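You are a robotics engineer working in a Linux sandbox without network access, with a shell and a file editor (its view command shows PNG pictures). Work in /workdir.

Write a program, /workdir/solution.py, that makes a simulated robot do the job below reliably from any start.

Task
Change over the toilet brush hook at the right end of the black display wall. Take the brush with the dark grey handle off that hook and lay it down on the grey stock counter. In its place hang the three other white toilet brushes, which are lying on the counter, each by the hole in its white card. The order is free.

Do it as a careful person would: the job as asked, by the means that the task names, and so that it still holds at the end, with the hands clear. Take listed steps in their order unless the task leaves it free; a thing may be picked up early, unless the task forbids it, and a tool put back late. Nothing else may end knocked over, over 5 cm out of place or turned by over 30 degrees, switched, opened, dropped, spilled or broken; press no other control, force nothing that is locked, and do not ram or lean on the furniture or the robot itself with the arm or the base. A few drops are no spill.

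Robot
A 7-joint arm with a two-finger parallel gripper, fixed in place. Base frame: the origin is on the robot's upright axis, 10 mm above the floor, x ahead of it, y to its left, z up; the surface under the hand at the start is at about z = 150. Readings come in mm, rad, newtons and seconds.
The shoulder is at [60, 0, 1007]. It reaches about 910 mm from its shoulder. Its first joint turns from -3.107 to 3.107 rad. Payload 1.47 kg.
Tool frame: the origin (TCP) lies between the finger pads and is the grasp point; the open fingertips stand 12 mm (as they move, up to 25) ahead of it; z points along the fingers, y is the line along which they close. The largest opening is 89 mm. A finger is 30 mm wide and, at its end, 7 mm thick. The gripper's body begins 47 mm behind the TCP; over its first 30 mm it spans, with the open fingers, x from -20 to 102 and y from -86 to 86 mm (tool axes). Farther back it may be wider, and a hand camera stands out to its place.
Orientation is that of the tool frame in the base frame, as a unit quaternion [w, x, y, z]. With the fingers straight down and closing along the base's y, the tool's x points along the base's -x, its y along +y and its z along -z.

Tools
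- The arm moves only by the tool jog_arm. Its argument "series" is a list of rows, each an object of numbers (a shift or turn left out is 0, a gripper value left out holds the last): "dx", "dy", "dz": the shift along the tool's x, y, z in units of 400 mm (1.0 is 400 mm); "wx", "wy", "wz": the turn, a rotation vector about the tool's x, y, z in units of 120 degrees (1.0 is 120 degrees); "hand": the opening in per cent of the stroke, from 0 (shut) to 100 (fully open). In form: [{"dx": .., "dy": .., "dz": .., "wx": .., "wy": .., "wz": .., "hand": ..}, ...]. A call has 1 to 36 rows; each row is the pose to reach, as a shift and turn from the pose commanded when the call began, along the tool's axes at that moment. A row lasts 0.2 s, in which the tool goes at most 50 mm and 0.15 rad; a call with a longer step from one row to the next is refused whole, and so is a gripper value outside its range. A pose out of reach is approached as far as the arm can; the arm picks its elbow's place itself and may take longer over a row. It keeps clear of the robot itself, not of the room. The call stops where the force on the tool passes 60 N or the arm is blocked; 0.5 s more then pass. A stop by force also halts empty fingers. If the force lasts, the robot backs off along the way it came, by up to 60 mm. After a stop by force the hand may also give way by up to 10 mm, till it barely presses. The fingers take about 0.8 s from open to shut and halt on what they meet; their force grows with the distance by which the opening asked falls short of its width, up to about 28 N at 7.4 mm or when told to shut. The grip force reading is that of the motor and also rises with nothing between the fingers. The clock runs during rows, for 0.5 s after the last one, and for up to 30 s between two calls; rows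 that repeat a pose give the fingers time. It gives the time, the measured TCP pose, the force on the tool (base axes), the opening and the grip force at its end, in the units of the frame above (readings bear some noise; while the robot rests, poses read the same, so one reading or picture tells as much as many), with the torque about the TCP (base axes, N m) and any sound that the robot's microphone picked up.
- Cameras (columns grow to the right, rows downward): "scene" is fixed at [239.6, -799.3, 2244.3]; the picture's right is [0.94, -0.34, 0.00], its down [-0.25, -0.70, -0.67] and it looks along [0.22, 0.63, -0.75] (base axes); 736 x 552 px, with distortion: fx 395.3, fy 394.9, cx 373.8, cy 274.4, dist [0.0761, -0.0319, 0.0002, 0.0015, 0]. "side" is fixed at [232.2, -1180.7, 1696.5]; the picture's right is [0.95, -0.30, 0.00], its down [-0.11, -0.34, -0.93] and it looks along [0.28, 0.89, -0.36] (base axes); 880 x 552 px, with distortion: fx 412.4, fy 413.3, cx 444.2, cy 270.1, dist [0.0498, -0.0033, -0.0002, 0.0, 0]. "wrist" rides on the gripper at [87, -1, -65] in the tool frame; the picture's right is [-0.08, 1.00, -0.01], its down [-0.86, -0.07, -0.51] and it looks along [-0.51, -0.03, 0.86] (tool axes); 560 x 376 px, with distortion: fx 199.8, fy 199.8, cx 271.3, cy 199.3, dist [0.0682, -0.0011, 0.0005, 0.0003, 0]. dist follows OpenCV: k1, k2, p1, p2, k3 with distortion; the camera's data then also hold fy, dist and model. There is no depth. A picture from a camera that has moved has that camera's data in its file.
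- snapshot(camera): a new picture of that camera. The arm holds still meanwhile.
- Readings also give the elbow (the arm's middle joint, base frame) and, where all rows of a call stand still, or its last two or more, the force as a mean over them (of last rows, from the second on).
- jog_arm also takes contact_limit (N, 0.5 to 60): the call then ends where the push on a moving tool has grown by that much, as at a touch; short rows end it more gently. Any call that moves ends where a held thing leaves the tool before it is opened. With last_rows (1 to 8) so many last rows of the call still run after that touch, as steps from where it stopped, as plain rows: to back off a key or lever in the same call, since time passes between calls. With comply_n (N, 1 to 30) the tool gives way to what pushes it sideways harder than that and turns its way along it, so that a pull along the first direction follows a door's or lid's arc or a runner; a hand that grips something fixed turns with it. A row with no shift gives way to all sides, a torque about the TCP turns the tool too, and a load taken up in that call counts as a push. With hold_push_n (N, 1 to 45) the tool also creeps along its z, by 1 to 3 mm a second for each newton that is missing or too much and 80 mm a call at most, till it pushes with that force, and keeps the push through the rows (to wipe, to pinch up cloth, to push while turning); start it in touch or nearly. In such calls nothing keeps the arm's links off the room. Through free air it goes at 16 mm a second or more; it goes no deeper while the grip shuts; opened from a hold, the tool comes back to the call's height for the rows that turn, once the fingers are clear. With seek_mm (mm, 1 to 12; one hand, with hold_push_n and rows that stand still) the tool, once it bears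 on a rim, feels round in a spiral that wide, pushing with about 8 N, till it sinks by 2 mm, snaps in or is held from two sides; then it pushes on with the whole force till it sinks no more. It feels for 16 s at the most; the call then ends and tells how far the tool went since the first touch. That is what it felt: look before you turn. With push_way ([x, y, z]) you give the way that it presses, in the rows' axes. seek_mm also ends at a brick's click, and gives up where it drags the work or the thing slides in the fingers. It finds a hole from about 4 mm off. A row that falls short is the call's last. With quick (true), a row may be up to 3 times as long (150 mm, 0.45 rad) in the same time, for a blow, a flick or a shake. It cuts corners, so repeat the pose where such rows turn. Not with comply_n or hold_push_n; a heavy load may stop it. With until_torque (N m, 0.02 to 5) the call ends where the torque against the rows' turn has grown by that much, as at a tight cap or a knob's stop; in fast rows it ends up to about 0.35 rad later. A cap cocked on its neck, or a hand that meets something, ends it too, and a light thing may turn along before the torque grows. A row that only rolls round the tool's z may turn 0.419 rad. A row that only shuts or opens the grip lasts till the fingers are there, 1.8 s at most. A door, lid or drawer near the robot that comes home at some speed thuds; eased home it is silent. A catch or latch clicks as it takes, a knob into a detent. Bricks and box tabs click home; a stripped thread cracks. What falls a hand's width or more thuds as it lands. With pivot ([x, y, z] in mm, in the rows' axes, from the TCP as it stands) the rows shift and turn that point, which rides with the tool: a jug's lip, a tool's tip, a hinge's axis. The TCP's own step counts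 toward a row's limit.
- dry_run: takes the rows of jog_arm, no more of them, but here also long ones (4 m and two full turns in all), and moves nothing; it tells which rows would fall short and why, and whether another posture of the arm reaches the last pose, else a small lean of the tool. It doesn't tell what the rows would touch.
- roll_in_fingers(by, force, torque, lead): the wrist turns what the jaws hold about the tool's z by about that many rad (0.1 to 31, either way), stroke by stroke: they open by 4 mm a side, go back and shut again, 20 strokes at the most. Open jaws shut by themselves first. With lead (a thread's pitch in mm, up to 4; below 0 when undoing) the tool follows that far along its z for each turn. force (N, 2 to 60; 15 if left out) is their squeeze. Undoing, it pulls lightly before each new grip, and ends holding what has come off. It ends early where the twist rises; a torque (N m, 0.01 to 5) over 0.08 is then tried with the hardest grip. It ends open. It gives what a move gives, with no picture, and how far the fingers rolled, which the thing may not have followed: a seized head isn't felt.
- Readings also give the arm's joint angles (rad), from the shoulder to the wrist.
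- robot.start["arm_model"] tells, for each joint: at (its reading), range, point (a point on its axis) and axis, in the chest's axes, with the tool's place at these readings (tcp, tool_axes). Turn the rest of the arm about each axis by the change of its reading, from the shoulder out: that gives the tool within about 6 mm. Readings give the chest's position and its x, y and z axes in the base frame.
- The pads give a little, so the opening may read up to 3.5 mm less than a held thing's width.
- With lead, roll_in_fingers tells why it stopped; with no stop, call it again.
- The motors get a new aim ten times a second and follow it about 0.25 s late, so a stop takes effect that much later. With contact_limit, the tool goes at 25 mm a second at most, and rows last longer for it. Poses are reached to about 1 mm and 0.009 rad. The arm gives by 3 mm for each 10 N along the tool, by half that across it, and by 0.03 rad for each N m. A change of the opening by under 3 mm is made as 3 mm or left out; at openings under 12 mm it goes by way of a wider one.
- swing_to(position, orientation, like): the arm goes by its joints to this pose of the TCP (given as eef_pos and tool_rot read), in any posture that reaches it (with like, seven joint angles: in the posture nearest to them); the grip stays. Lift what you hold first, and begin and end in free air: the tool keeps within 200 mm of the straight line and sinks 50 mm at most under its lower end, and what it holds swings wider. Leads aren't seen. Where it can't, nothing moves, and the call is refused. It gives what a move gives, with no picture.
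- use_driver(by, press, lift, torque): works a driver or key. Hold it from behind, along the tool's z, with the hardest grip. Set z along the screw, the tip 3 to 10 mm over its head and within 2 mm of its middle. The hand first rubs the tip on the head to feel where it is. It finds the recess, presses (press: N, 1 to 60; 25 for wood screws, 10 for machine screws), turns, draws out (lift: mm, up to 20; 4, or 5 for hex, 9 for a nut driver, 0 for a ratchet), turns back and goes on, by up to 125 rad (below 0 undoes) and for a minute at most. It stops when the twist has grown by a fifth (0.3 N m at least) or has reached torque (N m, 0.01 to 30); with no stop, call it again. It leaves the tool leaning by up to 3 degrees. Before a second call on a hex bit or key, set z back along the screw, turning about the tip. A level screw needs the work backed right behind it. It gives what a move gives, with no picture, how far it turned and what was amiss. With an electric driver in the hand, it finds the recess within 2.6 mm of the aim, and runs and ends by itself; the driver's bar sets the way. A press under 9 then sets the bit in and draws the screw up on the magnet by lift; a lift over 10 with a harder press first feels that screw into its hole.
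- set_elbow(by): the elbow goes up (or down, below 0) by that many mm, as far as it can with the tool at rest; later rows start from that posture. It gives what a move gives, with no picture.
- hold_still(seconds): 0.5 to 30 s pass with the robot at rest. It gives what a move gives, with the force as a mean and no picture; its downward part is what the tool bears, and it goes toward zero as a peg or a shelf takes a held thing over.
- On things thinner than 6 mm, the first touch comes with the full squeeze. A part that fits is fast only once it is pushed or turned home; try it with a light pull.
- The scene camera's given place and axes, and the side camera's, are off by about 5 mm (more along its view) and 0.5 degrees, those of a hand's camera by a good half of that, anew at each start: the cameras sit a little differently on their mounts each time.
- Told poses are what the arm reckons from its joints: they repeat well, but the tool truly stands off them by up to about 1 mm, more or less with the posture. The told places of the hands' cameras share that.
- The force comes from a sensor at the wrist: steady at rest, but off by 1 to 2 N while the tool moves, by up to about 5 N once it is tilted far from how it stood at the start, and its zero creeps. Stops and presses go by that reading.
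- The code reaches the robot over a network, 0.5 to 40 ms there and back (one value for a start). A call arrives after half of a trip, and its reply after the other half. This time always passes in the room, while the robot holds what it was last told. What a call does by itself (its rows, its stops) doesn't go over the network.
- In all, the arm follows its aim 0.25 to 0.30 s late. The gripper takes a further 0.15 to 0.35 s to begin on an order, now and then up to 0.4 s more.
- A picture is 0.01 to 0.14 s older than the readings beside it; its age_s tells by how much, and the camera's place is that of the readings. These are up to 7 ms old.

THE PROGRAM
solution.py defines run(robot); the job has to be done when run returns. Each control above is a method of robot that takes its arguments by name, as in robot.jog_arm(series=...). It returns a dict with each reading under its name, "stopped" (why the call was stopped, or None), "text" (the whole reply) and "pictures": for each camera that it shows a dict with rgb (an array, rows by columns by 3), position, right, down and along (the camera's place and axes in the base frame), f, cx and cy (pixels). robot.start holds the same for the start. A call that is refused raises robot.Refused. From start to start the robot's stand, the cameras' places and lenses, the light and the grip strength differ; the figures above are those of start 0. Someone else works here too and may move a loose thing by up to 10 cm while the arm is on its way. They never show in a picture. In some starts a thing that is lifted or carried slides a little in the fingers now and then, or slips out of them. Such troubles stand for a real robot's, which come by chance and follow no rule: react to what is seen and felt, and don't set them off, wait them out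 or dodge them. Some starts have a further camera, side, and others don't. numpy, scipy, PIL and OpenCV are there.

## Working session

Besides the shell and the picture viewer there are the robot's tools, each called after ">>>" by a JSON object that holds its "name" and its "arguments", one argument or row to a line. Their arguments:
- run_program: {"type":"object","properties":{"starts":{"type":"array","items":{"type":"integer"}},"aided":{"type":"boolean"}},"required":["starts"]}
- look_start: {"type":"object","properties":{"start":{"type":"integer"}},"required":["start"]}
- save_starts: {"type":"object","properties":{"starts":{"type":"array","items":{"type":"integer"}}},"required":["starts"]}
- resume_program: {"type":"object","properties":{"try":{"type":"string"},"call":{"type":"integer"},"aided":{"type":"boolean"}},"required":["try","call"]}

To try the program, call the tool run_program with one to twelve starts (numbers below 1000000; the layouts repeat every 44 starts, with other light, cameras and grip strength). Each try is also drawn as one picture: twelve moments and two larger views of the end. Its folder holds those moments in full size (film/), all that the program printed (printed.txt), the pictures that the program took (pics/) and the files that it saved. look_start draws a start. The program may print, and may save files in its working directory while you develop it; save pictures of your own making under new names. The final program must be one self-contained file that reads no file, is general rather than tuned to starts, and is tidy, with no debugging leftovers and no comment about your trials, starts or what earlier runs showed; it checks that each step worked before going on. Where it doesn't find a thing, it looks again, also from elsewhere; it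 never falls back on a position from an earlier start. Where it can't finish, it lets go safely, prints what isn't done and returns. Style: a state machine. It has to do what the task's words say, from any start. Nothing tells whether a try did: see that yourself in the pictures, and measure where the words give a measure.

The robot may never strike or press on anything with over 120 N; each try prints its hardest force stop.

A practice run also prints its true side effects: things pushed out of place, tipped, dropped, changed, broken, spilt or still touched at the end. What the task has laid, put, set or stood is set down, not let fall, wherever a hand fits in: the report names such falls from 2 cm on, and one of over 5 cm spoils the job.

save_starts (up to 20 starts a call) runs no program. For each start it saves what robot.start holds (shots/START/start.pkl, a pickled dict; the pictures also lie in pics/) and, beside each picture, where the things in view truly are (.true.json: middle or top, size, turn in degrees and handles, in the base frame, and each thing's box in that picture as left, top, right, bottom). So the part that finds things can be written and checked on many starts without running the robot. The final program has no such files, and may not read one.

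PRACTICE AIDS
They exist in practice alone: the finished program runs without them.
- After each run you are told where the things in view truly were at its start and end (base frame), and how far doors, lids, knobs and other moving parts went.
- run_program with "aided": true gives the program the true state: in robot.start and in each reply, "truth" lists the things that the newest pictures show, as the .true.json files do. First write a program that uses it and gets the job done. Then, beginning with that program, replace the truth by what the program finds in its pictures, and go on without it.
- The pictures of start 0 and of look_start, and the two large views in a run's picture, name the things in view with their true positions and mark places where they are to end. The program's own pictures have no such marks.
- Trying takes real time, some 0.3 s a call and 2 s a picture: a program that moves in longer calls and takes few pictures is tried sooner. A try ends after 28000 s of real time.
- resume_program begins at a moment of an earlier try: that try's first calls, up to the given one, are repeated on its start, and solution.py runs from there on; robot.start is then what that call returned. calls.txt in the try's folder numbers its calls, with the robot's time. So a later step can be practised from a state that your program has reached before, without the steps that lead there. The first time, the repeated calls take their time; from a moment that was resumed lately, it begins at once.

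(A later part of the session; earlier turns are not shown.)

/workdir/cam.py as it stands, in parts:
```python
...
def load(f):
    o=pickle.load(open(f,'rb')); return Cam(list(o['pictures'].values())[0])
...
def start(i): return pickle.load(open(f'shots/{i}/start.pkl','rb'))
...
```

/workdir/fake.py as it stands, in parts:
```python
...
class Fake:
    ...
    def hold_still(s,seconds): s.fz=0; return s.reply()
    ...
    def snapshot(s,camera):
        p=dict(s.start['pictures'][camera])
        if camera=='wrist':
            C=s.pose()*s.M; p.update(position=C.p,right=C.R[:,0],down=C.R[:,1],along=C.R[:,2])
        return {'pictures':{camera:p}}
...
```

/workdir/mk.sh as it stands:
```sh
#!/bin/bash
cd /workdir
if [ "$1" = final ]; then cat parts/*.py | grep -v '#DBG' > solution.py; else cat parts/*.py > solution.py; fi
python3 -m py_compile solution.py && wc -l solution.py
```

View /workdir/v/m1.png

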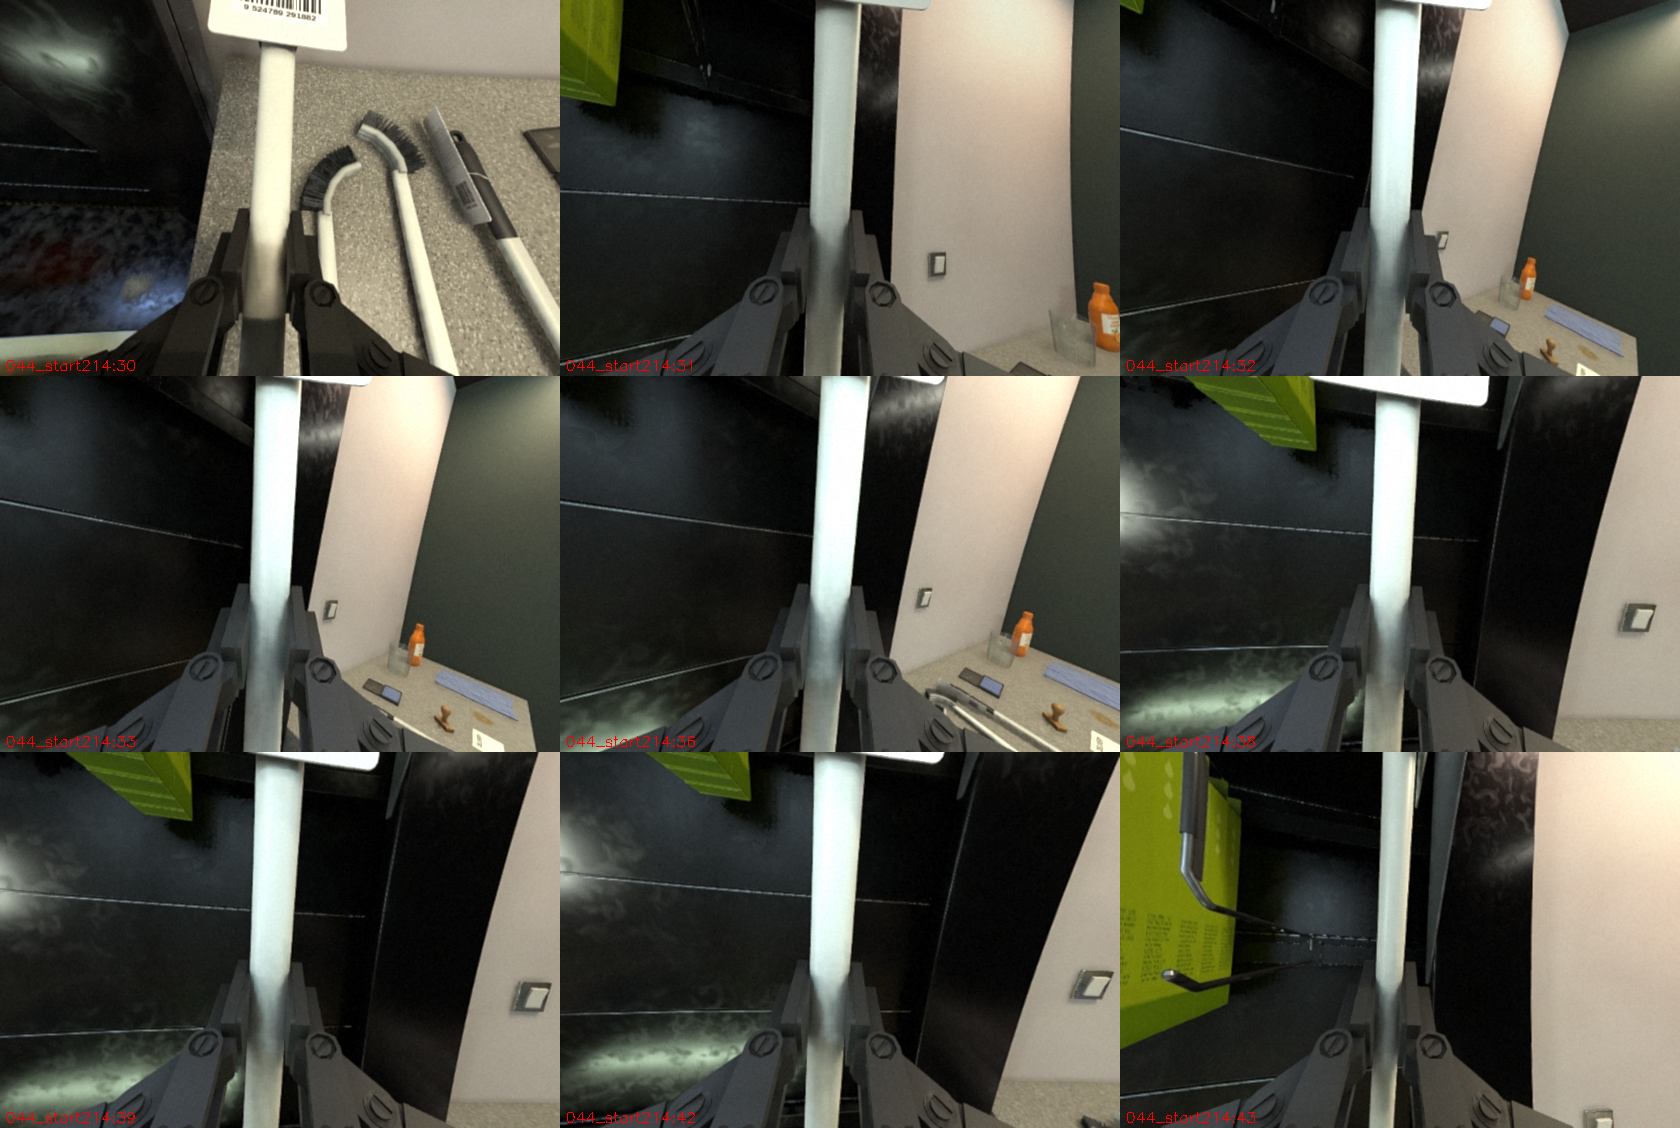

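```bash
cd /workdir && ls runs/044_start214 | grep -v pkl | head -30; awk '$0 ~ /^(2[0-2][0-9]|19[0-9])[^0-9]/' runs/044_start214/calls.txt | cut -c1-220 | head -50; grep -h "take True" runs/04[34]*/log.txt | awk '{print $(NF-1), $NF}' | grep True | sort | uniq -c | sort -k1 -n -r; cat parts/c_arm.py
```

```text
calls.txt
film
film.png
log.txt
map019.png
map052.png
map071.png
map084.png
pics
printed.txt
solution.py
strides.txt
190 284.1 s jog_arm
191 284.1 s snapshot
192 284.9 s jog_arm
193 289.1 s jog_arm
194 289.1 s snapshot
195 292.4 s jog_arm
196 292.5 s snapshot
197 299.0 s jog_arm
198 300.2 s jog_arm
199 306.8 s jog_arm
200 308.3 s jog_arm
201 312.5 s swing_to
202 313.7 s swing_to
203 314.9 s swing_to
204 316.1 s swing_to
205 316.1 s snapshot
206 317.9 s swing_to
207 317.9 s snapshot
208 319.5 s swing_to
209 320.4 s swing_to
210 320.4 s snapshot
211 322.2 s jog_arm
212 324.8 s swing_to
213 326.0 s swing_to
214 327.8 s swing_to
215 329.6 s swing_to
216 331.7 s swing_to
217 333.0 s swing_to
218 333.0 s snapshot
219 334.3 s swing_to
220 335.6 s swing_to
221 335.6 s snapshot
222 337.6 s swing_to
223 337.6 s snapshot
224 342.6 s swing_to
225 343.7 s swing_to
226 345.0 s swing_to
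227 346.1 s swing_to
228 346.1 s snapshot
229 347.6 s jog_arm
      7 0/48/12 True
      6 0/48/10 True
      6 0/44/6 True
      6 0/44/4 True
      5 0/44/10 True
      4 0/48/6 True
      4 0/40/0 True
      3 0/48/14 True
      3 0/44/-2 True
      2 0/48/8 True
      2 0/48/18 True
      2 0/48/0 True
      1 0/44/2 True
      1 0/35/2 True


# ---------------------------------------------------------------- moving

class Arm:
    """Straight moves, planned swings and the gripper."""

    STROKE = 89.0
    STRIDE = 0.6        # the most that a joint turns in one swing
    STRAIN = 4.5        # the poorest posture that is accepted

    def __init__(self, robot):
        self.robot = robot
        self.body = Body(robot.start)
        self.reading = robot.start
        self.dice = np.random.default_rng(0)

    @property
    def pose(self):
        return pose_of(self.reading)

    @property
    def joints(self):
        return np.array(self.reading["joint angles"])

    @property
    def width(self):
        return self.reading["grip_width"]

    def follow(self, poses, origin=None, **options):
        """One row per pose. Rows count from origin, by default from where the tool is read."""
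        back = (origin or self.pose).inverse()
        rows = []
        for pose in poses:
            step = back * pose
            values = np.r_[step.p / 400, turn_vector(step.R) / rad(120)]
            rows.append(dict(zip(("dx", "dy", "dz", "wx", "wy", "wz"), values.tolist())))
        self.reading = self.robot.jog_arm(series=rows, **options)
        if (c := self.body.clearance(self.joints, False)[0]) < 5 or "blocked" in str(self.reading["stopped"]): print("  TIGHT jog", round(c), self.joints, self.reading["stopped"])  #DBG
        return not self.reading["stopped"]

    def line(self, goal, pace=25.0, **options):
        """Go straight to a pose at up to pace mm a row; tell whether it was reached."""
        start = self.pose
        shift, twist = goal.p - start.p, turn_vector(start.R.T @ goal.R)
        count = int(min(36, max(np.linalg.norm(shift) / pace, np.linalg.norm(twist) / 0.1) + 1))
        free = self.follow([Pose(start.p + share * shift, start.R @ turn(share * twist))
                            for share in np.arange(1, count + 1) / count], **options)
        if free and not self.at(goal): print("  SHORT", (goal.inverse() * self.pose).p, turn_vector((goal.inverse() * self.pose).R), self.joints)  #DBG
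        return free and self.at(goal)

    def at(self, goal):
        return self.pose.near(goal, 4, 0.04)

    def grip(self, width):
        self.reading = self.robot.jog_arm(series=[{"hand": min(100.0, 100 * width / self.STROKE)}, {}])
        return self.width

    def feel(self, seconds=0.5):
        """The force on the tool, at rest."""
        self.reading = self.robot.hold_still(seconds=seconds)
        return np.array(self.reading["force"])

    def easiest(self, choices, roaming=False):
        """Of choices (cost, tool poses, answer), the answer that costs least with its postures."""
        best, least = None, math.inf
        for cost, poses, answer in sorted(choices, key=lambda choice: choice[0]):
            if cost >= least:
                break
            strains = [self.body.posture(pose, roaming)[1] for pose in poses]
            if max(strains) < self.STRAIN and cost + sum(strains) < least:
                best, least = answer, cost + sum(strains)
        return best

    def within_reach(self, pose):
        """The pose, drawn towards the shoulder as far as the arm needs."""
        way = unit((self.body.shoulder - pose.p) * (1, 1, 0))
        nearer = (pose.shifted(step * way) for step in range(0, 100, 5))
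        return next((near for near in nearer if self.body.posture(near)[1] < self.STRAIN), pose)

    def travel(self, goal, like=None):
        """Swing to a pose along a joint path that keeps the arm and its load clear."""
        end, _ = self.body.posture(goal, True, like)
        if end is None:
            raise Trouble("a pose is out of reach")
        stride = self.STRIDE
        for bends in (0, 1, 2, 2, 1, 2, 3, 2, 2, 3):
            route = self._route(self.joints, end, bends)
            if route is None:
                continue
            try:
                if all(self._swing(*leg, stride) for leg in zip(route, route[1:])):
                    return
            except self.robot.Refused:
                print("REFUSED", self.joints, end)  #DBG
                stride *= 0.6
        raise Trouble("there is no free way to a pose")

    def _route(self, begin, end, bends):
        """A short, clear path of straight legs in joint space with so many bends, or None."""
        ends = self.body.clearance(np.array([begin, end]), True)

        def survey(routes, shares):
            """For each route, the clearance that it lacks and its strain at these shares of the way."""
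            wanted = np.minimum(Body.MARGIN, np.minimum(ends[0] + 120 * shares, ends[1] + 120 * (1 - shares)))
            blend = np.maximum(0, 1 - np.abs(shares[:, None] * (bends + 1) - np.arange(bends + 2)))
            paths, shape = (blend @ routes).reshape(-1, 7), (-1, len(shares))
            return (np.maximum(0, wanted - self.body.clearance(paths, True).reshape(shape)),
                    self.body.strain(paths).reshape(shape))

        best = np.linspace(begin, end, bends + 2)
        for spread in np.geomspace(0.9, 0.1, 28) if bends else ():
            routes = np.tile(best, (30, 1, 1))
            routes[1:, 1:-1] += spread * self.dice.normal(size=(29, bends, 7)) * (self.dice.random((29, 1, 7)) < 0.35)
            lack, strain = survey(routes, np.linspace(0, 1, 49))
            length = np.sqrt((bends + 1) * (np.diff(routes, axis=1) ** 2).sum(axis=(1, 2)))
            best = routes[np.argmin(lack.max(axis=1) / 10 + lack.mean(axis=1) / 2 + strain.mean(axis=1) + length)]
        lack = survey(best, np.linspace(0, 1, 241))[0].max()
        if bends: print("VIA", bends, "lack", round(lack), "off", np.abs(best - np.linspace(begin, end, bends + 2)).max().round(2), ends.round(), *([begin, end] if bends > 1 else []))  #DBG
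        return best if lack < 12 else None

    def _swing(self, begin, end, stride):
        """Go along a leg in strides so short that the posture carries over; tell whether it did.

        Strides that both bend the elbow and roll the forearm have to be the shortest.
        """
        way = np.abs(end - begin)
        strides = max(way.max(), np.linalg.norm(way[:4]), 3.3 * math.sqrt(way[3] * way[4])) / stride
        for joints in np.linspace(begin, end, int(strides) + 2)[1:]:
            before = self.joints
            stopped = self._stride(joints)
            if (e := np.abs(self.joints - joints).max()) > .3: print("  OFF", joints, self.joints - joints)  #DBG
            if (c := self.body.clearance(self.joints, False)[0]) < 10: print("  TIGHT", round(c), self.joints)  #DBG
            if stopped:
                if "left the tool" not in stopped:
                    self.body.bumps.append(self.joints)
                    self._stride(before)
                raise Trouble(f"a swing was stopped: {stopped}")
            if np.abs(self.joints - joints).max() > self.STRIDE:
                return False
        return True

    def _stride(self, joints):
        places, axes, _, _ = self.body.forward(joints)
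        x, y, z, w = Rotation.from_matrix(axes[0]).as_quat().tolist()
        f = open("strides.txt", "a"); f.write(" ".join(f"{v:.3f}" for v in np.r_[self.joints, joints]).join("\n ")); f.flush()  #DBG
        self.reading = self.robot.swing_to(position=places[0].tolist(), orientation=[w, x, y, z], like=joints.tolist())
        f.write(" ".join(f"{v:.3f}" for v in self.joints)); f.close()  #DBG
        return self.reading["stopped"]
```

```bash
cd /workdir && cat parts/e_fit.py; sed -n 1,110p parts/f_find.py
```

```text
# ---------------------------------------------------------------- fitting outlines to pictures

def edge(begin, end, spacing=3.0, radii=(0, 0), flat=0.0):
    """Rows (point, tangent, radius, flattening in z) along an edge that has the thing on its left as seen."""
    begin, end = np.array(begin, float), np.array(end, float)
    count = int(np.linalg.norm(end - begin) / spacing) + 2
    return np.c_[np.linspace(begin, end, count), np.tile(unit(end - begin), (count, 1)),
                 np.linspace(*radii, count), np.full(count, flat)]


def rod(begin, end, radii, spacing=3.0, flat=0.0):
    """Both sides of a round or oval rod."""
    return np.r_[edge(begin, end, spacing, radii, flat), edge(end, begin, spacing, radii[::-1], flat)]


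def silhouette(outline, eye):
    """Where an outline's edges lie when seen from eye, and their outward directions."""
    points, tangents, radii, flat = np.split(outline, (3, 6, 7), axis=1)
    sight = eye - points
    sight -= tangents * (sight * tangents).sum(axis=1, keepdims=True)
    outward = np.cross(tangents, unit(sight))
    radii = radii * (1 - flat * outward[:, 2:] ** 2)
    share = np.minimum(radii / np.linalg.norm(sight, axis=1, keepdims=True), 0.9)
    return points + radii * (share * unit(sight) + np.sqrt(1 - share ** 2) * outward), outward


def find_edges(view, image, outline, pose, search, rising):
    """Look across each edge, up to search mm, for where the image drops outwards; a rise counts by a share."""
    points, outward = silhouette(outline, pose.inverse()(view.pose.p))
    pixels = view.project(pose(points))
    along = unit(view.project(pose(points + 0.5 * outline[:, 3:6])) - pixels)
    across = view.project(pose(points + outward)) - pixels
    across -= along * (across * along).sum(axis=1, keepdims=True)
    reach = np.maximum(2.0, search * np.linalg.norm(across, axis=1))
    across = unit(across)
    steps = np.arange(-2 * int(min(reach.max(), 40)) - 4, 2 * int(min(reach.max(), 40)) + 5) / 2
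    profile = np.mean([sample(image, (pixels + side * along)[:, None] + steps[:, None] * across[:, None])
                       for side in (-1.5, -0.5, 0.5, 1.5)], axis=0)
    drop = -ndimage.gaussian_filter1d(profile, 1.6, axis=1, order=1, mode="nearest")
    drop = np.maximum(drop, -rising * drop)
    crests = drop * (drop == ndimage.maximum_filter1d(drop, 3, axis=1))
    crests = (crests * np.maximum(0, 1 - (steps / (1.3 * reach[:, None])) ** 2))[:, 1:-1]
    best = crests.argmax(axis=1) + 1
    before, top, after = (drop[np.arange(len(best)), best + k] for k in (-1, 0, 1))
    offset = steps[best] + peak_shift(before, top, after) / 2
    seen = sample(view.open, pixels[None])[0] > 0.99
    weight = seen * crests.any(axis=1) * np.clip((top - 1) / 2, 0, 1)
    return points, pixels + offset[:, None] * across, across, weight, seen


def fit_outline(sights, pose, spread, searches, tolerance, rising=0.0):
    """Move a pose till its outlines lie on the edges of the sights (view, image, outline).

    spread tells how far the pose may be off. Returns the pose and, for each sight, one value
    per outline row: 1 within tolerance (pixels) of an edge, 0 off it, NaN out of sight.
    """
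    change, spread = np.zeros(6), np.array(spread)

    def misfit(values):
        moved = pose.nudged(values * spread)
        return np.concatenate([((view.project(moved(points)) - found) * across).sum(axis=1)
                               for (view, _, _), (points, found, across, _, _) in zip(sights, edges)])

    for search in searches:
        edges = [find_edges(*sight, pose.nudged(change * spread), search, rising) for sight in sights]
        strength = np.concatenate([found[3] for found in edges])
        for scale in np.geomspace(max(tolerance, search), max(tolerance / 2, search / 6), 5):
            errors = misfit(change)
            J = np.array([(misfit(change + 0.01 * step) - errors) / 0.01 for step in np.eye(6)])
            weighted = J * strength / (1 + (errors / scale) ** 2) ** 2
            change -= np.linalg.solve(weighted @ J.T + np.eye(6), weighted @ errors + change)
    hits = np.where(np.concatenate([found[4] for found in edges]),
                    (np.abs(misfit(change)) < tolerance) & (strength > 0.2), np.nan)
    return pose.nudged(change * spread), np.split(hits, np.cumsum([len(s[2]) for s in sights])[:-1])


def support(hits):
    """The share of the edge rows in sight that lie on an edge; a few rows alone count for little."""
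    return float(np.nansum(hits) / (np.isfinite(hits).sum() + 2))


# ---------------------------------------------------------------- the things, and finding them

WIRE_RADIUS = 2.3
TIP = np.array([-18.5, 0, 9.3])     # from the hook's bend; its x runs to the wall, its z up
CARD_LENGTH, CARD_WIDTH, CARD_OFFSET = 166.2, 79.7, 11.3
SHAFT_HEIGHT = 11.5


class Brush:
    """A kind of brush. Its frame lies at the top of the bare white shaft, x towards the hole."""

    def __init__(self, hole, balance, height, parts, discs, face=0):
        self.face = face            # 1 with a wide card on the +z side of the handle, -1 on the other
        self.hole = np.array([hole, 0, 3 * face])   # between the handle's eye and the card's wider hole
        self.balance = balance      # x of the centre of mass
        self.height = height        # of the shaft's axis when it lies flat
        self.parts = parts          # outlines, the shaft's first; each has to fit where it is in sight
        self.discs = np.array(discs, float)     # (x, y, radius) of discs that cover it

    def parts_in_sight(self, views, pose):
        return [part for part in self.parts
                if sum(view.read(view.grey, pose([part[:, :3]]))[1].sum() for view in views) >= 12]

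    def fit(self, views, guesses, spread, shaft_only=False, in_hand=False):
        """The pose near one of the guesses that suits the views best, and how well they bear it out (0 to 1).

        In the hand a brush may be darker than what is behind it, and the first guess is much the likeliest.
        """
        parts = self.parts[:1] if shaft_only else self.parts_in_sight(views, guesses[0])
        if not parts:
            return guesses[0], 0.0
        if len(parts) == 1:
            spread = np.multiply(spread, (0, 1, 1, 0, 1, 1))
        middle = Pose(self.balance * EX)
        outline = np.concatenate(parts)
        outline[:, 0] -= self.balance
        sights = [(view, view.pale, outline) for view in views]
        starts = [(guesses[0], (3, 1.5, 1), 0.12 * in_hand)] + [(guess, (12, 6, 3, 1.5, 1), 0) for guess in guesses]
        best, most, merit = None, None, -1
        for guess, searches, bonus in starts:
            pose, hits = fit_outline(sights, guess * middle, spread, searches, 1.2, 0.8 * in_hand)
            hits = np.split(np.array(hits), np.cumsum([len(part) for part in parts])[:-1], axis=1)
            shares = [support(part) for part in hits]
            if np.mean(shares) > merit + 0.02:
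                best, most, merit = pose * middle.inverse(), shares, np.mean(shares) + bonus
            if min(most) > 0.85:
                break
        self.shares = [round(s, 2) for s in most]  #DBG
        return best, (min(most) + np.mean(most)) / 2


def carded_brush(face):
    w, z = CARD_WIDTH / 2, face * CARD_OFFSET
    shaft = rod((-18, 0, 0), (-190, 0, 0), (10.3, 8.7), 4)
    rim = np.r_[edge((7, -w, z), (CARD_LENGTH - 7, -w, z)), edge((CARD_LENGTH - 7, w, z), (7, w, z)),
                edge((CARD_LENGTH, 7 - w, z), (CARD_LENGTH, w - 7, z))]
    corner = [((8, w), (5, w)), ((1.9, w - 0.7), (0.7, w - 1.9)), ((0, w - 4.5), (0, 25))]
    corners = np.concatenate([np.r_[edge((x0, y0, z), (x1, y1, z), 1), edge((x1, -y1, z), (x0, -y0, z), 1)]
                              for (x0, y0), (x1, y1) in corner])
    discs = [(x, 0, 46) for x in (20, 62, 104, 146)] + [(x, 0, 24) for x in range(-200, -20, 32)]
    discs += [(-240, 0, 36), (-275, 22 * face, 36)]
    return Brush(145.2, -110, SHAFT_HEIGHT, [shaft, rim, corners], discs, face)


CARD_UP, CARD_DOWN = carded_brush(1), carded_brush(-1)
OLD_BRUSH = Brush(132.5, -130, 17,
                  [rod((-4, 0, 0), (-180, 0, 0), (11.1, 9.3), 4, 0.18), edge((0, -5, 8.5), (0, 5, 8.5), 0.7)],
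                  [(x, 3, 24) for x in range(-230, 180, 30)] + [(-250, -25, 44), (-285, -25, 44)])


def strip_means(image, cell):
    """A function that gives the image's mean over a strip placed relative to each cell."""
    def strip(x0, x1, y, width):
        mean = cv2.blur(image, (int((x1 - x0) / cell) | 1, int(width / cell) | 1))
        return np.roll(mean, (-round(y / cell), -round((x0 + x1) / 2 / cell)), axis=(0, 1))
    return strip


def peaks_of(score, size, least, count=8):
    peaks = np.argwhere((score == ndimage.maximum_filter(score, size)) & (score > least))
    return sorted(map(tuple, peaks), key=lambda peak: -score[peak])[:count]


def spot_lying(view, centre, half):
    """Rough poses of lying brushes: a pale shaft with a wide card at one end, bristles at the other."""
    cell = 4.0
    plan = floor_plan(centre + SHAFT_HEIGHT * EZ, half, cell)
    pale, seen = view.read(blur(view.pale, 0.6), plan)
    pale = np.log(np.where(seen, pale, np.median(pale[seen]) if seen.any() else 0) + 20).astype(np.float32)
    size, middle = pale.shape, (len(pale) - 1) / 2
    best, heading = np.zeros(size, np.float32), np.zeros(size)
    for degrees in range(0, 360, 3):
        spin = cv2.getRotationMatrix2D((middle, middle), degrees, 1)
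        strip = strip_means(cv2.warpAffine(pale, spin, size, borderMode=cv2.BORDER_REPLICATE), cell)
        white, ground = [], []
        for x in (-185, -125, -65):
            white.append(strip(x, x + 50, 0, 8))
            ground.append(np.maximum(strip(x, x + 50, 22, 8), strip(x, x + 50, -22, 8)))
        for y in (-26, 26):
            white += [strip(8, 32, y, 12), strip(50, 150, y, 12)]
            ground += [strip(-32, -8, y, 12), strip(-130, -40, y, 12)]
        white, ground = np.array(white), np.array(ground)
        bristles = ground.mean(axis=0) - strip(-265, -215, 0, 52)
        card_end = white.mean(axis=0) - strip(180, 200, 0, 60) + 0.2
        contrast = np.log(np.clip([*(white - ground), bristles, card_end], 1e-4, 0.4)).mean(axis=0)
        score = np.exp(contrast - 2.5 * white.std(axis=0) - 2 * ground.std(axis=0))
        score = cv2.warpAffine(score, spin, size, flags=cv2.WARP_INVERSE_MAP | cv2.INTER_LINEAR)
        heading[score > best] = rad(degrees)
```

```bash
cd /workdir && cat > solution.py <<'E'
import cv2
def run(robot):
    r = robot.hold_still(seconds=0.5)
    print(robot.start["text"][:900])
    print(r["grip_width"], r["force"], r["ft_torque"])
    for c in ("wrist", "scene"):
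        cv2.imwrite(f"my_{c}.png", robot.snapshot(camera=c)["pictures"][c]["rgb"][:, :, ::-1])
E
```

```text
(no output)
```

>>> {"name": "resume_program", "arguments": {
  "try": "044_start214",
  "call": 200
}}

```text
start 214: the program ran to its end; ended at 313 s after 3 calls; force stops 0; side effects: brush is still touched; picture: runs/045_start214/film.png
truly, at the start (base frame, mm): rim brush middle [398.0, 259.0, 1449.0], turned -85.0 degrees; orange-handled curved toilet brush middle [457.0, -446.0, 916.0], turned 95.0 degrees; brush hook top [505.0, 285.0, 1653.0], turned -85.0 degrees; orange-handled curved toilet brush middle [508.0, -270.0, 915.0], turned 95.0 degrees; brown-handled curved toilet brush middle [389.0, -360.0, 914.0], turned -85.0 degrees
truly, at the end (base frame, mm): rim brush middle [471.0, -582.0, 918.0], turned -75.0 degrees; stock counter worktop top [529.0, -847.0, 903.0], turned -85.0 degrees; orange-handled curved toilet brush middle [457.0, -446.0, 916.0], turned 95.0 degrees; brush hook top [505.0, 285.0, 1653.0], turned -85.0 degrees; orange-handled curved toilet brush middle [255.0, 161.0, 1455.0], turned 85.0 degrees; brown-handled curved toilet brush middle [389.0, -360.0, 914.0], turned -85.0 degrees; brush ticket holder middle [378.0, 284.0, 1747.0], turned to 11.3 degrees (shut 0.0, open 80.0)
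truly, parts that move: light switch rocker turns from -7 (shut) to 7 (open) degrees: 7 at the start, 7 to 7 on the way, 7 at the end; top stock counter drawer slides from 0 (shut) to 475 (open) mm: 0 at the start, 0 to 0 on the way, 0 at the end; brush ticket holder turns from 0 (shut) to 80 (open) degrees: 11.3 at the start, 11.3 to 11.3 on the way, 11.3 at the end; squeegee ticket holder turns from 0 (shut) to 120 (open) degrees: 0 at the start, 0 to 0 on the way, 0 at the end; second squeegee ticket holder turns from 0 (shut) to 120 (open) degrees: 0 at the start, 0 to 0 on the way, 0 at the end; second stock counter drawer slides from 0 (shut) to 475 (open) mm: 0 at the start, 0 to 0 on the way, 0 at the end; mop ticket holder turns from 0 (shut) to 120 (open) degrees: 0 at the start, 0 to 0 on the way, 0 at the end
time: 312.4
eef_pos: [235.8, 158.4, 1421.9]
tool_rot: [0.071, 0.618, -0.047, 0.781]
force: [-0.6, -1.5, -1.5]
ft_torque: [0.0, 0.19, 0.16]
grip_width: 19.2
gripper_force: 27.7
joint angles: [1.133, -1.009, 0.333, 2.334, -1.506, 1.497, 1.356]
elbow: [-49.0, -193.1, 1204.9]
joints allow a turn about the tool's z of: [1.745, -4.363]
chest position: [-0.2, 0.2, 1006.9]
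chest axes: [[1.0, 0.0, 0.0], [0.0, 1.0, 0.0], [0.0, 0.0, 1.0]]
19.2 [-0.6, -1.6, -1.7] [-0.01, 0.17, 0.18]
```

```bash
cd /workdir && python3 -c "
import pickle
for n in range(40,47):
    d=pickle.load(open(f'runs/044_start214/w{n:03d}.pkl','rb')); print(n,d['opening'],d['pose'],d['q'])
"; cat runs/044_start214/printed.txt | head -20; cat runs/045_start214/calls.txt | tail -5; ls runs/045_start214
```

```text
40 19.2 ([263.4, 263.9, 1419.7], [-0.003, 0.6, 0.015, 0.8]) [ 1.086 -0.803  0.311  2.262 -1.62   1.283  1.545]
41 19.2 ([302.9, 268.7, 1410.0], [0.001, 0.601, 0.013, 0.799]) [ 1.051 -0.759  0.244  2.271 -1.686  1.216  1.607]
42 19.2 ([330.1, 269.3, 1405.7], [0.0, 0.602, 0.012, 0.798]) [ 1.049 -0.728  0.182  2.267 -1.744  1.178  1.644]
43 12.6 ([339.0, 175.2, 1642.6], [0.038, 0.462, -0.019, 0.886]) [ 1.752 -0.723 -0.269  1.813 -2.32   1.297  1.201]
44 12.6 ([336.5, 159.4, 1600.8], [-0.117, 0.435, 0.057, 0.891]) [ 1.571 -0.963 -0.29   2.011 -2.321  0.855  1.463]
45 12.6 ([310.2, 174.7, 1546.5], [-0.041, 0.36, 0.016, 0.932]) [ 1.641 -1.021 -0.276  2.309 -2.615  1.229  1.56 ]
46 39.6 ([339.7, -317.6, 1188.8], [0.146, 0.72, -0.659, 0.16]) [ 0.15  -0.51  -0.567  1.894 -0.654  1.48   1.091]
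HANG: the card cannot be brought before the hook
HANG: the card cannot be brought before the hook
PICK: no new brush is seen on the counter
PICK: no new brush is seen on the counter
PICK: no new brush is seen on the counter
PICK: no new brush is seen on the counter
PICK: no new brush is seen on the counter
PICK: no new brush is seen on the counter
Not done: only 2 of the 3 new brushes hang on the hook
199 310.6 s jog_arm
200 312.4 s jog_arm
201 313.4 s hold_still
202 313.4 s snapshot
203 313.4 s snapshot
calls.txt
film
film.png
my_scene.png
my_wrist.png
pics
printed.txt
solution.py
```

>>> {"name": "resume_program", "arguments": {
  "try": "044_start214",
  "call": 199
}}

```text
start 214: the program ran to its end; ended at 312 s after 3 calls; force stops 0; side effects: brush is still touched; picture: runs/046_start214/film.png
truly, at the start (base frame, mm): rim brush middle [398.0, 259.0, 1449.0], turned -85.0 degrees; orange-handled curved toilet brush middle [457.0, -446.0, 916.0], turned 95.0 degrees; brush hook top [505.0, 285.0, 1653.0], turned -85.0 degrees; orange-handled curved toilet brush middle [508.0, -270.0, 915.0], turned 95.0 degrees; brown-handled curved toilet brush middle [389.0, -360.0, 914.0], turned -85.0 degrees
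truly, at the end (base frame, mm): rim brush middle [471.0, -582.0, 918.0], turned -75.0 degrees; orange-handled curved toilet brush middle [457.0, -446.0, 916.0], turned 95.0 degrees; brush hook top [505.0, 285.0, 1653.0], turned -85.0 degrees; orange-handled curved toilet brush middle [262.0, 270.0, 1456.0], turned 95.0 degrees; brown-handled curved toilet brush middle [389.0, -360.0, 914.0], turned -85.0 degrees; brush ticket holder middle [378.0, 284.0, 1747.0], turned to 11.3 degrees (shut 0.0, open 80.0); boxed squeegee middle [463.0, 435.0, 1748.0], turned -85.0 degrees; boxed squeegee middle [503.0, 442.0, 1748.0], turned -85.0 degrees; mop ticket holder middle [194.0, 644.0, 1650.0], turned to 0.0 degrees (shut 0.0, open 120.0)
truly, parts that move: light switch rocker turns from -7 (shut) to 7 (open) degrees: 7 at the start, 7 to 7 on the way, 7 at the end; top stock counter drawer slides from 0 (shut) to 475 (open) mm: 0 at the start, 0 to 0 on the way, 0 at the end; brush ticket holder turns from 0 (shut) to 80 (open) degrees: 11.3 at the start, 11.3 to 11.3 on the way, 11.3 at the end; squeegee ticket holder turns from 0 (shut) to 120 (open) degrees: 0 at the start, 0 to 0 on the way, 0 at the end; second squeegee ticket holder turns from 0 (shut) to 120 (open) degrees: 0 at the start, 0 to 0 on the way, 0 at the end; second stock counter drawer slides from 0 (shut) to 475 (open) mm: 0 at the start, 0 to 0 on the way, 0 at the end; mop ticket holder turns from 0 (shut) to 120 (open) degrees: 0 at the start, 0 to 0 on the way, 0 at the end
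time: 310.6
eef_pos: [242.7, 264.0, 1422.9]
tool_rot: [0.002, 0.621, 0.005, 0.784]
force: [-0.3, -1.5, -1.6]
ft_torque: [-0.03, 0.17, 0.15]
grip_width: 19.2
gripper_force: 27.7
joint angles: [1.141, -0.77, 0.351, 2.204, -1.546, 1.398, 1.496]
elbow: [-27.0, -146.1, 1251.9]
joints allow a turn about the tool's z of: [1.571, -4.538]
chest position: [-0.2, 0.2, 1006.9]
chest axes: [[1.0, 0.0, 0.0], [0.0, 1.0, 0.0], [0.0, 0.0, 1.0]]
19.2 [-0.3, -1.5, -1.6] [-0.03, 0.16, 0.14]
```

```bash
cd /workdir && ./mk.sh && cat t39.py && grep -n "" runs/044_start283/log.txt | sed 's/  */ /g' | cut -c1-170 | grep -v 'handle\|stop changed\|VIA\|tried' | awk '/== PICK/{f=1} f' | head -90
```

```text
1489 solution.py
exec(open('t37.py').read().split("if __name__")[0])
RISING=float(sys.argv[1]); E=[]; S=[]; O=[]
for a in sys.argv[2:]:
  for r in sorted(glob.glob('runs/'+a+'*')):
    for ci,(k,held,name,pics) in enumerate(carries(r)):
        j=Job.__new__(Job); j.arm=A(); j.hold(k,held); o=f'{r[14:]} {ci} {name}'; bad=False; last=None
        for st,n in pics:
            v=lv(f'{r}/w{n:03d}.pkl'); j.eyes=type("E",(),{"hand":lambda s:v})(); ref=j.held
            with contextlib.redirect_stdout(io.StringIO()): w=j.see_held()
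            d=ref.inverse()(j.held(k.hole))-k.hole; s=(min(k.shares)+np.mean(k.shares))/2
            o+=f' | {st[0]}{n} {s:.2f} {d[0]:.1f},{d[1]:.0f},{d[2]:.0f}'
            if st==last=='HANG': E.append(d); bad|=abs(d[0])>2 or abs(d[2])>7 or abs(d[1])>2
            if st=='HANG': S.append(s); bad|=s<.6
            if len(k.shares)==1 and last: O.append(d[2]); bad|=abs(d[2])>20
            last=st
        if bad: print(o,flush=True)
print('hang steps rms',np.sqrt(np.mean(np.square(E),0)),'p90',np.percentile(np.abs(E),90,axis=0),'support',np.percentile(S,[2,10,50]),'shaft',np.percentile(np.abs(O),[50,90,97,100]))
65:== PICK 153.4
67: pic 25
68: pic 26
69: pic 27
71: lying True [ 63.7 -517.4 917.5] [ -1.1 0.2 139.8] [0.99, 0.99, 0.98] 0.32
73: lying True [ 313.2 -637.4 915.2] [ 0.6 0.4 -40.4] [0.99, 0.96, 0.84] 0.32
75: lying False [ 43.1 -635.6 918.7] [ 1.7 -0.4 139.6] [0.99, 0.99, 0.98] 0.31
83: take True [ 313.2 -637.4 915.2] [ 0.6 0.4 -40.4] 0/48/0 True
84: pic 28
85: again [ 313.8 -636.8 915.4] [ 0.6 0.4 -40.3] 0.98
86: pic 29
87: again [ 312.9 -637.8 915.5] [ 0.6 0.4 -40.9] 0.75
88:PICK: the fingers do not get round the shaft
89:== PICK 185.6
90: pic 30
91: pic 31
92: pic 32
94: lying True [ 311.9 -636.2 916.7] [ -0.4 0.3 -40.3] [0.99, 0.99, 0.98] 0.33
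96: lying True [ 64.4 -517.8 918.5] [ -1.3 0.4 139.9] [0.99, 0.99, 0.98] 0.32
98: lying False [ 44.1 -635.3 920.3] [ 1.4 -0.1 139.8] [0.99, 0.99, 0.98] 0.32
107: take True [ 311.9 -636.2 916.7] [ -0.4 0.3 -40.3] 0/44/10 True
108: pic 33
109: again [ 309.7 -634.1 916.9] [ -0.5 0.2 -40.4] 0.95
110: pic 34
111: again [ 309. -634.9 917. ] [ -0.5 0.2 -40.8] 0.79
112:PICK: the fingers do not get round the shaft
113:== PICK 209.9
114: pic 35
115: pic 36
116: pic 37
118: lying True [ 64.7 -518.1 920.6] [ -1.7 0.7 139.9] [0.98, 0.99, 0.98] 0.32
120: lying True [ 309.6 -635.6 920.8] [ -1. 0.5 -40.4] [0.92, 0.99, 0.98] 0.31
122: lying False [ 44. -635.9 921. ] [ 1.2 -0.3 139.7] [0.94, 0.99, 0.97] 0.31
131: take True [ 309.6 -635.6 920.8] [ -1. 0.5 -40.4] 0/44/2 True
132: pic 38
133: again [ 310.3 -634.8 920.6] [ -1. 0.5 -40.4] 0.98
134: pic 39
135: again [ 310. -635.1 920.8] [ -1. 0.4 -40.4] 0.92
136: grip 18.8 [0.5, 0.2, 3.7] 27.7
137: rocked [-0.5, 1.1, 4.3] True [-1.51 0.1 0.13 2.21 1.38 0.48 -1.87] [93.]
138: pic 40
139: held [0.95, 0.95] hole [195.7 1. 192.7] d [ 0. -1.2 -2.3] [3.7 0.6 0.1] 18.4
140:== HANG 240.6
141: attitude [ 0. 13. 0.]
143: pic 41
144: held [0.95, 0.87, 0.95] hole [193.6 -1.3 194. ] d [-0.6 0.3 2.4] [-1.7 1.1 0.4] 18.4
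145: pic 42
146: held [0.93, 0.87, 0.95] hole [193.8 -1.7 193.9] d [0.1 0.3 0.2] [-0. 0. 0.] 18.4
147: hole at [-46. -0.9 14.6] [0.3, -0.6, -1.5]
148: pic 43
149: held [0.95, 0.87, 0.95] hole [193.5 -1.6 194. ] d [-0.1 0. -0.4] [-0. -0. -0.] 18.4
150: hole at [-9. 0.3 3.8] [0.4, -0.6, -1.4]
151: pic 44
152: held [0.95, 0.87, 0.95] hole [193.3 -1.5 193.8] d [-0.5 0. -0.4] [-0.1 -0. -0. ] 18.4
153: upright None [0.3, -0.8, -1.5] [ 579.9 -130.8 1661.6] [ -0.1 0.2 -40.7]
154: borne [-0.1, -0.6, 1.2] [34.7 1.2 -3.6]
155: slid None [0.1, -0.7, -1.6] [ 651.4 -191.8 1661.7] [ -0.1 0.2 -40.7]
156: borne [0.4, -0.7, 1.5] [129.1 0.7 -4. ]
157: pic 45
158: hangs [123.7 0.9 -4.8] [0.98, 0.98, 0.95] [ 647.9 -190.4 1512.2] [ -0.8 0.2 -40.4]
159:== PICK 303.4
161: pic 46
162: pic 47
163: pic 48
165: lying True [ 63.9 -516.9 914.7] [ -1.2 -0. 139.8] [0.99, 0.96, 0.98] 0.33
167: lying False [ 42.9 -635.6 916.4] [ 1.8 -0.3 139.7] [0.99, 0.99, 0.98] 0.31
177: take True [ 63.9 -516.9 914.7] [ -1.2 -0. 139.8] 0/0/6 False
178: pic 49
179: again [ 64.6 -516.6 914.9] [ -1.3 -0.1 139.9] 0.91
180: pic 50
181: again [ 64.7 -516.5 915. ] [ -1.3 -0.1 139.7] 0.49
182:PICK: the brush has moved
183:== PICK 331.3
184: pic 51
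185: pic 52
186: pic 53
188: lying True [ 63.9 -517.8 920.1] [ -1. 0.6 139.9] [0.99, 0.99, 0.98] 0.33
190: lying False [ 43.9 -634.8 923.1] [ 1.2 0.3 139.9] [0.96, 0.99, 0.98] 0.31
196: take True [ 63.9 -517.8 920.1] [ -1. 0.6 139.9] 0/0/6 False
197: pic 54
198: again [ 65.4 -517. 920. ] [ -1. 0.6 139.8] 0.91
199: pic 55
200: again [ 66. -516.2 920.5] [ -1. 0.6 139.8] 0.98
201: grip 18.8 [-1.2, -0.9, 3.5] 27.7
202: rocked [-1.2, -0.9, 3.5] True [-1.35 0.47 -0.09 1.5 0.06 1.18 2.4 ] [93.]
203: pic 56
204: held [0.96] hole [264. 1.4 7.5] d [ 0. 0.4 -2.8] [-0. -1.7 -0.4] 18.8
205:== LAY_DOWN 359.1
206: pic 57
207: held [0.96] hole [263.9 1.8 5.4] d [ 0. 0.1 -0.7] [ 0. -0.6 -0.1] 18.8
```

```bash
cd /workdir && grep -h "^calib" runs/044*/log.txt runs/043*/log.txt | sed 's/  */ /g'; sed -n 1,22p runs/044_start283/log.txt | sed 's/  */ /g'; cat parts/d_view.py | sed -n 45,141p
```

```text
calib [2.06 2.7 1.48] [ 0.03 0.08 -0.19] h 903.89 n [65, 91, 71, 52, 124, 133, 92, 93, 85, 82] res 0.07 arm 0.7
calib [ 1.36 -2.14 -0.62] [0.26 0.11 0.26] h 899.61 n [35, 56, 53, 39, 85, 121, 86, 63, 76, 63] res 0.1 arm 1.9
calib [-0.43 2.35 -3.3 ] [-0.09 0.32 0.1 ] h 911.55 n [52, 82, 64, 55, 100, 108, 93, 69, 78, 64] res 0.1 arm 1.5
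calib [0.62 0.49 5.49] [-0.12 -0.17 -0.01] h 912.89 n [62, 82, 70, 65, 97, 98, 91, 53, 81, 50] res 0.1 arm 1.5
calib [ 2.69 -1.34 -6.52] [-0.33 -0.2 -0.21] h 901.24 n [74, 89, 74, 61, 104, 129, 93, 78, 74, 77] res 0.09 arm 0.9
calib [ 3.31 -1.85 -6.09] [-0.08 0.1 -0.06] h 905.19 n [105, 115, 103, 88, 123, 155, 107, 93, 105, 95] res 0.08 arm 1.3
calib [-2.26 -0.04 -4.32] [ 0.11 0.01 -0.24] h 917.69 n [77, 99, 92, 61, 143, 154, 96, 103, 89, 96] res 0.1 arm 3.0
calib [3.03 1.33 2.25] [-0.04 0.13 -0.27] h 913.43 n [94, 98, 89, 68, 116, 113, 71, 92, 73, 76] res 0.08 arm 0.7
calib [-1.01 -2.95 -3.95] [-0.1 -0.09 -0.17] h 918.41 n [64, 94, 88, 58, 127, 146, 84, 100, 82, 96] res 0.08 arm 1.2
calib [ 1.49 -1.12 1.51] [-0.09 0.13 -0.45] h 915.49 n [63, 90, 94, 62, 103, 104, 76, 89, 73, 69] res 0.07 arm 0.8
calib [ 1.33 -2.37 -2.38] [ 0.3 -0.24 0.06] h 909.18 n [86, 100, 77, 73, 92, 105, 88, 64, 81, 61] res 0.1 arm 2.1
calib [-0.51 -0.7 -0.32] [-0.12 0.07 -0.26] h 901.29 n [109, 117, 113, 68, 126, 114, 101, 94, 88, 71] res 0.1 arm 1.2
calib [1.94 2.61 1.7 ] [ 0.04 0.09 -0.22] h 903.59 n [66, 91, 74, 53, 125, 135, 94, 89, 92, 86] res 0.09 arm 1.3
calib [-3.11 -0.07 -1.02] [-0.52 0.02 -0.41] h 915.86 n [68, 89, 92, 73, 120, 160, 97, 101, 100, 111] res 0.09 arm 1.7
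calib [ 1.49 -3.03 -2.22] [0.24 0.1 0.35] h 897.51 n [40, 59, 58, 39, 89, 123, 87, 66, 73, 67] res 0.12 arm 3.9
calib [-1.32 -0.35 1.71] [-0.11 -0.14 0.18] h 909.69 n [69, 87, 94, 57, 98, 81, 61, 88, 69, 58] res 0.1 arm 1.1
calib [4.65 1.49 2.52] [-0.11 -0.03 -0.12] h 918.26 n [104, 122, 105, 77, 162, 169, 95, 124, 103, 100] res 0.1 arm 1.8
calib [1.76 1.47 2.53] [-0.06 -0.21 -0.26] h 904.56 n [67, 96, 76, 70, 120, 115, 89, 76, 93, 66] res 0.11 arm 1.3
calib [-0.42 2.87 -4.58] [-0.1 0.31 0.12] h 913.01 n [53, 81, 64, 57, 104, 111, 92, 70, 74, 65] res 0.1 arm 1.2
calib [ 0.9 -1.57 0.48] [ 0.02 0.2 -0.01] h 902.39 n [43, 52, 49, 39, 49, 65, 123, 33, 46, 61] res 0.11 arm 1.5
calib [0.59 0.41 5.59] [-0.12 -0.22 0.07] h 912.56 n [68, 90, 74, 69, 97, 100, 92, 54, 84, 50] res 0.1 arm 1.6
calib [-0.18 0.98 -1.51] [-0.3 0.31 -0.13] h 913.82 n [68, 80, 73, 61, 76, 107, 73, 59, 66, 58] res 0.12 arm 1.5
calib [ 0. -1.68 -1.14] [-0.16 -0.14 -0.17] h 903.26 n [148, 159, 142, 102, 150, 139, 95, 128, 106, 92] res 0.08 arm 1.1
calib [0.71 0.63 2.99] [-0.04 -0.02 0.04] h 910.73 n [86, 109, 95, 59, 134, 139, 71, 123, 89, 81] res 0.09 arm 0.6
== SURVEY 0.0
VIA 1 lack 0 off 0.35 [15. 77.]
 pic 1
 pic 2
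 pic 3
 pic 4
 pic 5
calib [ 1.33 -2.37 -2.38] [ 0.3 -0.24 0.06] h 909.18 n [86, 100, 77, 73, 92, 105, 88, 64, 81, 61] res 0.1 arm 2.1
 handle [0.97 0.97]
 lying True [ 64.1 -518.4 920.6] [ -1.5 0.6 139.9] [0.99, 0.99, 0.98] 0.33
 handle [0.18 0.21]
 lying False [ 43.6 -635.8 922. ] [ 1.1 -0.1 139.8] [0.94, 0.99, 0.98] 0.31
 handle [0.96 0.96]
 lying True [ 309.3 -636.2 920.5] [ -1.1 0.6 -40.4] [0.99, 0.99, 0.98] 0.31
 handle [0.93 0.96 0.97]
 handle [0.98 0.92]
 tried [0.98, 0.94, 0.98, 0.17, 0.18]
counter [ 145.2 -615.6 909.2] [ 0. 0. -40.2]
== FIND_OLD 32.0
 stop changed [-140. 260. 580.] (array([0., 0., 0.]), 10, 0)
 pic 6
 pic 7
    def rays(self, pixels):
        K = np.array([[self.focal[0], 0, self.centre[0]], [0, self.focal[1], self.centre[1]], [0, 0, 1]])
        flat = cv2.undistortPoints(np.asarray(pixels, float).reshape(-1, 1, 2), K, self.dist)[:, 0]
        return unit(np.c_[flat, np.ones(len(flat))]) @ self.pose.R.T

    def read(self, image, points):
        """The image's values at a 2-D array of world points, and which of them are in sight."""
        pixels = self.project(points)
        return sample(image, pixels), sample(self.open, pixels) > 0.99


def fingertip_reach(opening):
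    """How far the fingertips stand ahead of the TCP."""
    return 25 - 13 * (opening / 89) ** 2.5


def sample(image, pixels):
    pixels = pixels.astype(np.float32)
    return cv2.remap(image, pixels[..., 0], pixels[..., 1], cv2.INTER_LINEAR, borderMode=cv2.BORDER_REPLICATE)


def blur(image, sigma):
    return cv2.GaussianBlur(image, (0, 0), sigma)


def peak_shift(left, middle, right):
    """The offset of a parabola's top from the middle one of three samples."""
    return np.clip(0.5 * (right - left) / np.maximum(2 * middle - left - right, 1e-9), -0.5, 0.5)


def floor_plan(centre, half, cell):
    """A level square of points round centre: rows run along y, columns along x."""
    steps = np.arange(-half, half + cell, cell)
    return centre + steps[None, :, None] * EX + steps[:, None, None] * EY


def grain(view, plan):
    """The fine texture that a view shows on a plane, with plain edges held down."""
    grey, seen = view.read(view.grey, plan)
    fine = blur(grey, 0.8) - blur(grey, 3)
    return fine / np.sqrt(blur(fine * fine, 3) + 0.3) * seen, seen


def calibrate(views, centre):
    """The hand camera's correction and the counter's height, from its grain in several views."""
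    unknown = np.zeros(7 + 6 * len(views))
    spread = np.r_[[3] * 3, [0.006] * 3, 20, np.tile([0.35] * 3 + [0.0008] * 3, len(views))]

    def on_counter(values, index, rays):
        values = values * spread
        pose = views[index].told.nudged(values[7 + 6 * index:]).nudged(values)
        rays = rays @ pose.R.T
        return pose.p[:2] + rays[:, :2] * ((centre[2] + values[6] - pose.p[2]) / rays[:, 2:])

    def misfit(values):
        return np.concatenate([(on_counter(values, i, a) - on_counter(values, j, b)).ravel()
                               for i, j, a, b in pairs])

    for search in (24, 5):
        plan = floor_plan(centre + unknown[6] * spread[6] * EZ, 400, 1.25)
        pairs = match_grain(views, plan, search)
        if sum(len(pair[2]) for pair in pairs) < 40:
            raise Trouble("the counter's top is not seen well enough")
        for scale in (8, 3, 1, 0.6):
            weights = 1 / np.hypot(scale, misfit(unknown)) / 1.5
            unknown = optimize.least_squares(lambda v: np.r_[misfit(v) * weights, v], unknown, max_nfev=5).x
        fix = Pose().nudged(unknown * spread)
        for view in views:
            view.pose = view.told * fix
    print("calib", (unknown * spread)[:3].round(2), np.degrees((unknown * spread)[3:6]).round(2), "h", round(centre[2] + unknown[6] * spread[6], 2), "n", [len(p[2]) for p in pairs], "res", np.median(np.abs(misfit(unknown))).round(2), "arm", np.abs(unknown[7:]).max().round(1))  #DBG
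    return fix, centre[2] + unknown[6] * spread[6]


def match_grain(views, plan, search, half=16):
    """For each pair of views, the rays (camera axes) to patches of a plane that both show."""
    grains = [grain(view, plan) for view in views]
    whole = [ndimage.minimum_filter(seen, 2 * half + 9) for _, seen in grains]
    cell = plan[0, 1, 0] - plan[0, 0, 0]
    spots = range(half + search, len(plan) - half - search, 24)
    pairs = []
    for i, j in zip(*np.triu_indices(len(views), 1)):
        first, second = [], []
        for row, col in ((r, c) for r in spots for c in spots if whole[i][r, c] and whole[j][r, c]):
            wide = half + search
            score = cv2.matchTemplate(grains[j][0][row - wide:row + wide, col - wide:col + wide],
                                      grains[i][0][row - half:row + half, col - half:col + half],
                                      cv2.TM_CCOEFF_NORMED)
            r, c = np.unravel_index(score.argmax(), score.shape)
            if score[r, c] > 0.45 and 0 < min(r, c) and max(r, c) < 2 * search \
                    and (score > 0.7 * score[r, c]).sum() < 14:
                shift = (c - search + peak_shift(*score[r, c - 1:c + 2]),
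                         r - search + peak_shift(*score[r - 1:r + 2, c]), 0)
                first.append(plan[row, col])
                second.append(plan[row, col] + cell * np.array(shift))
        if first:
            pairs.append((i, j, views[i].pose.inverse()(first), views[j].pose.inverse()(second)))
    return pairs
```

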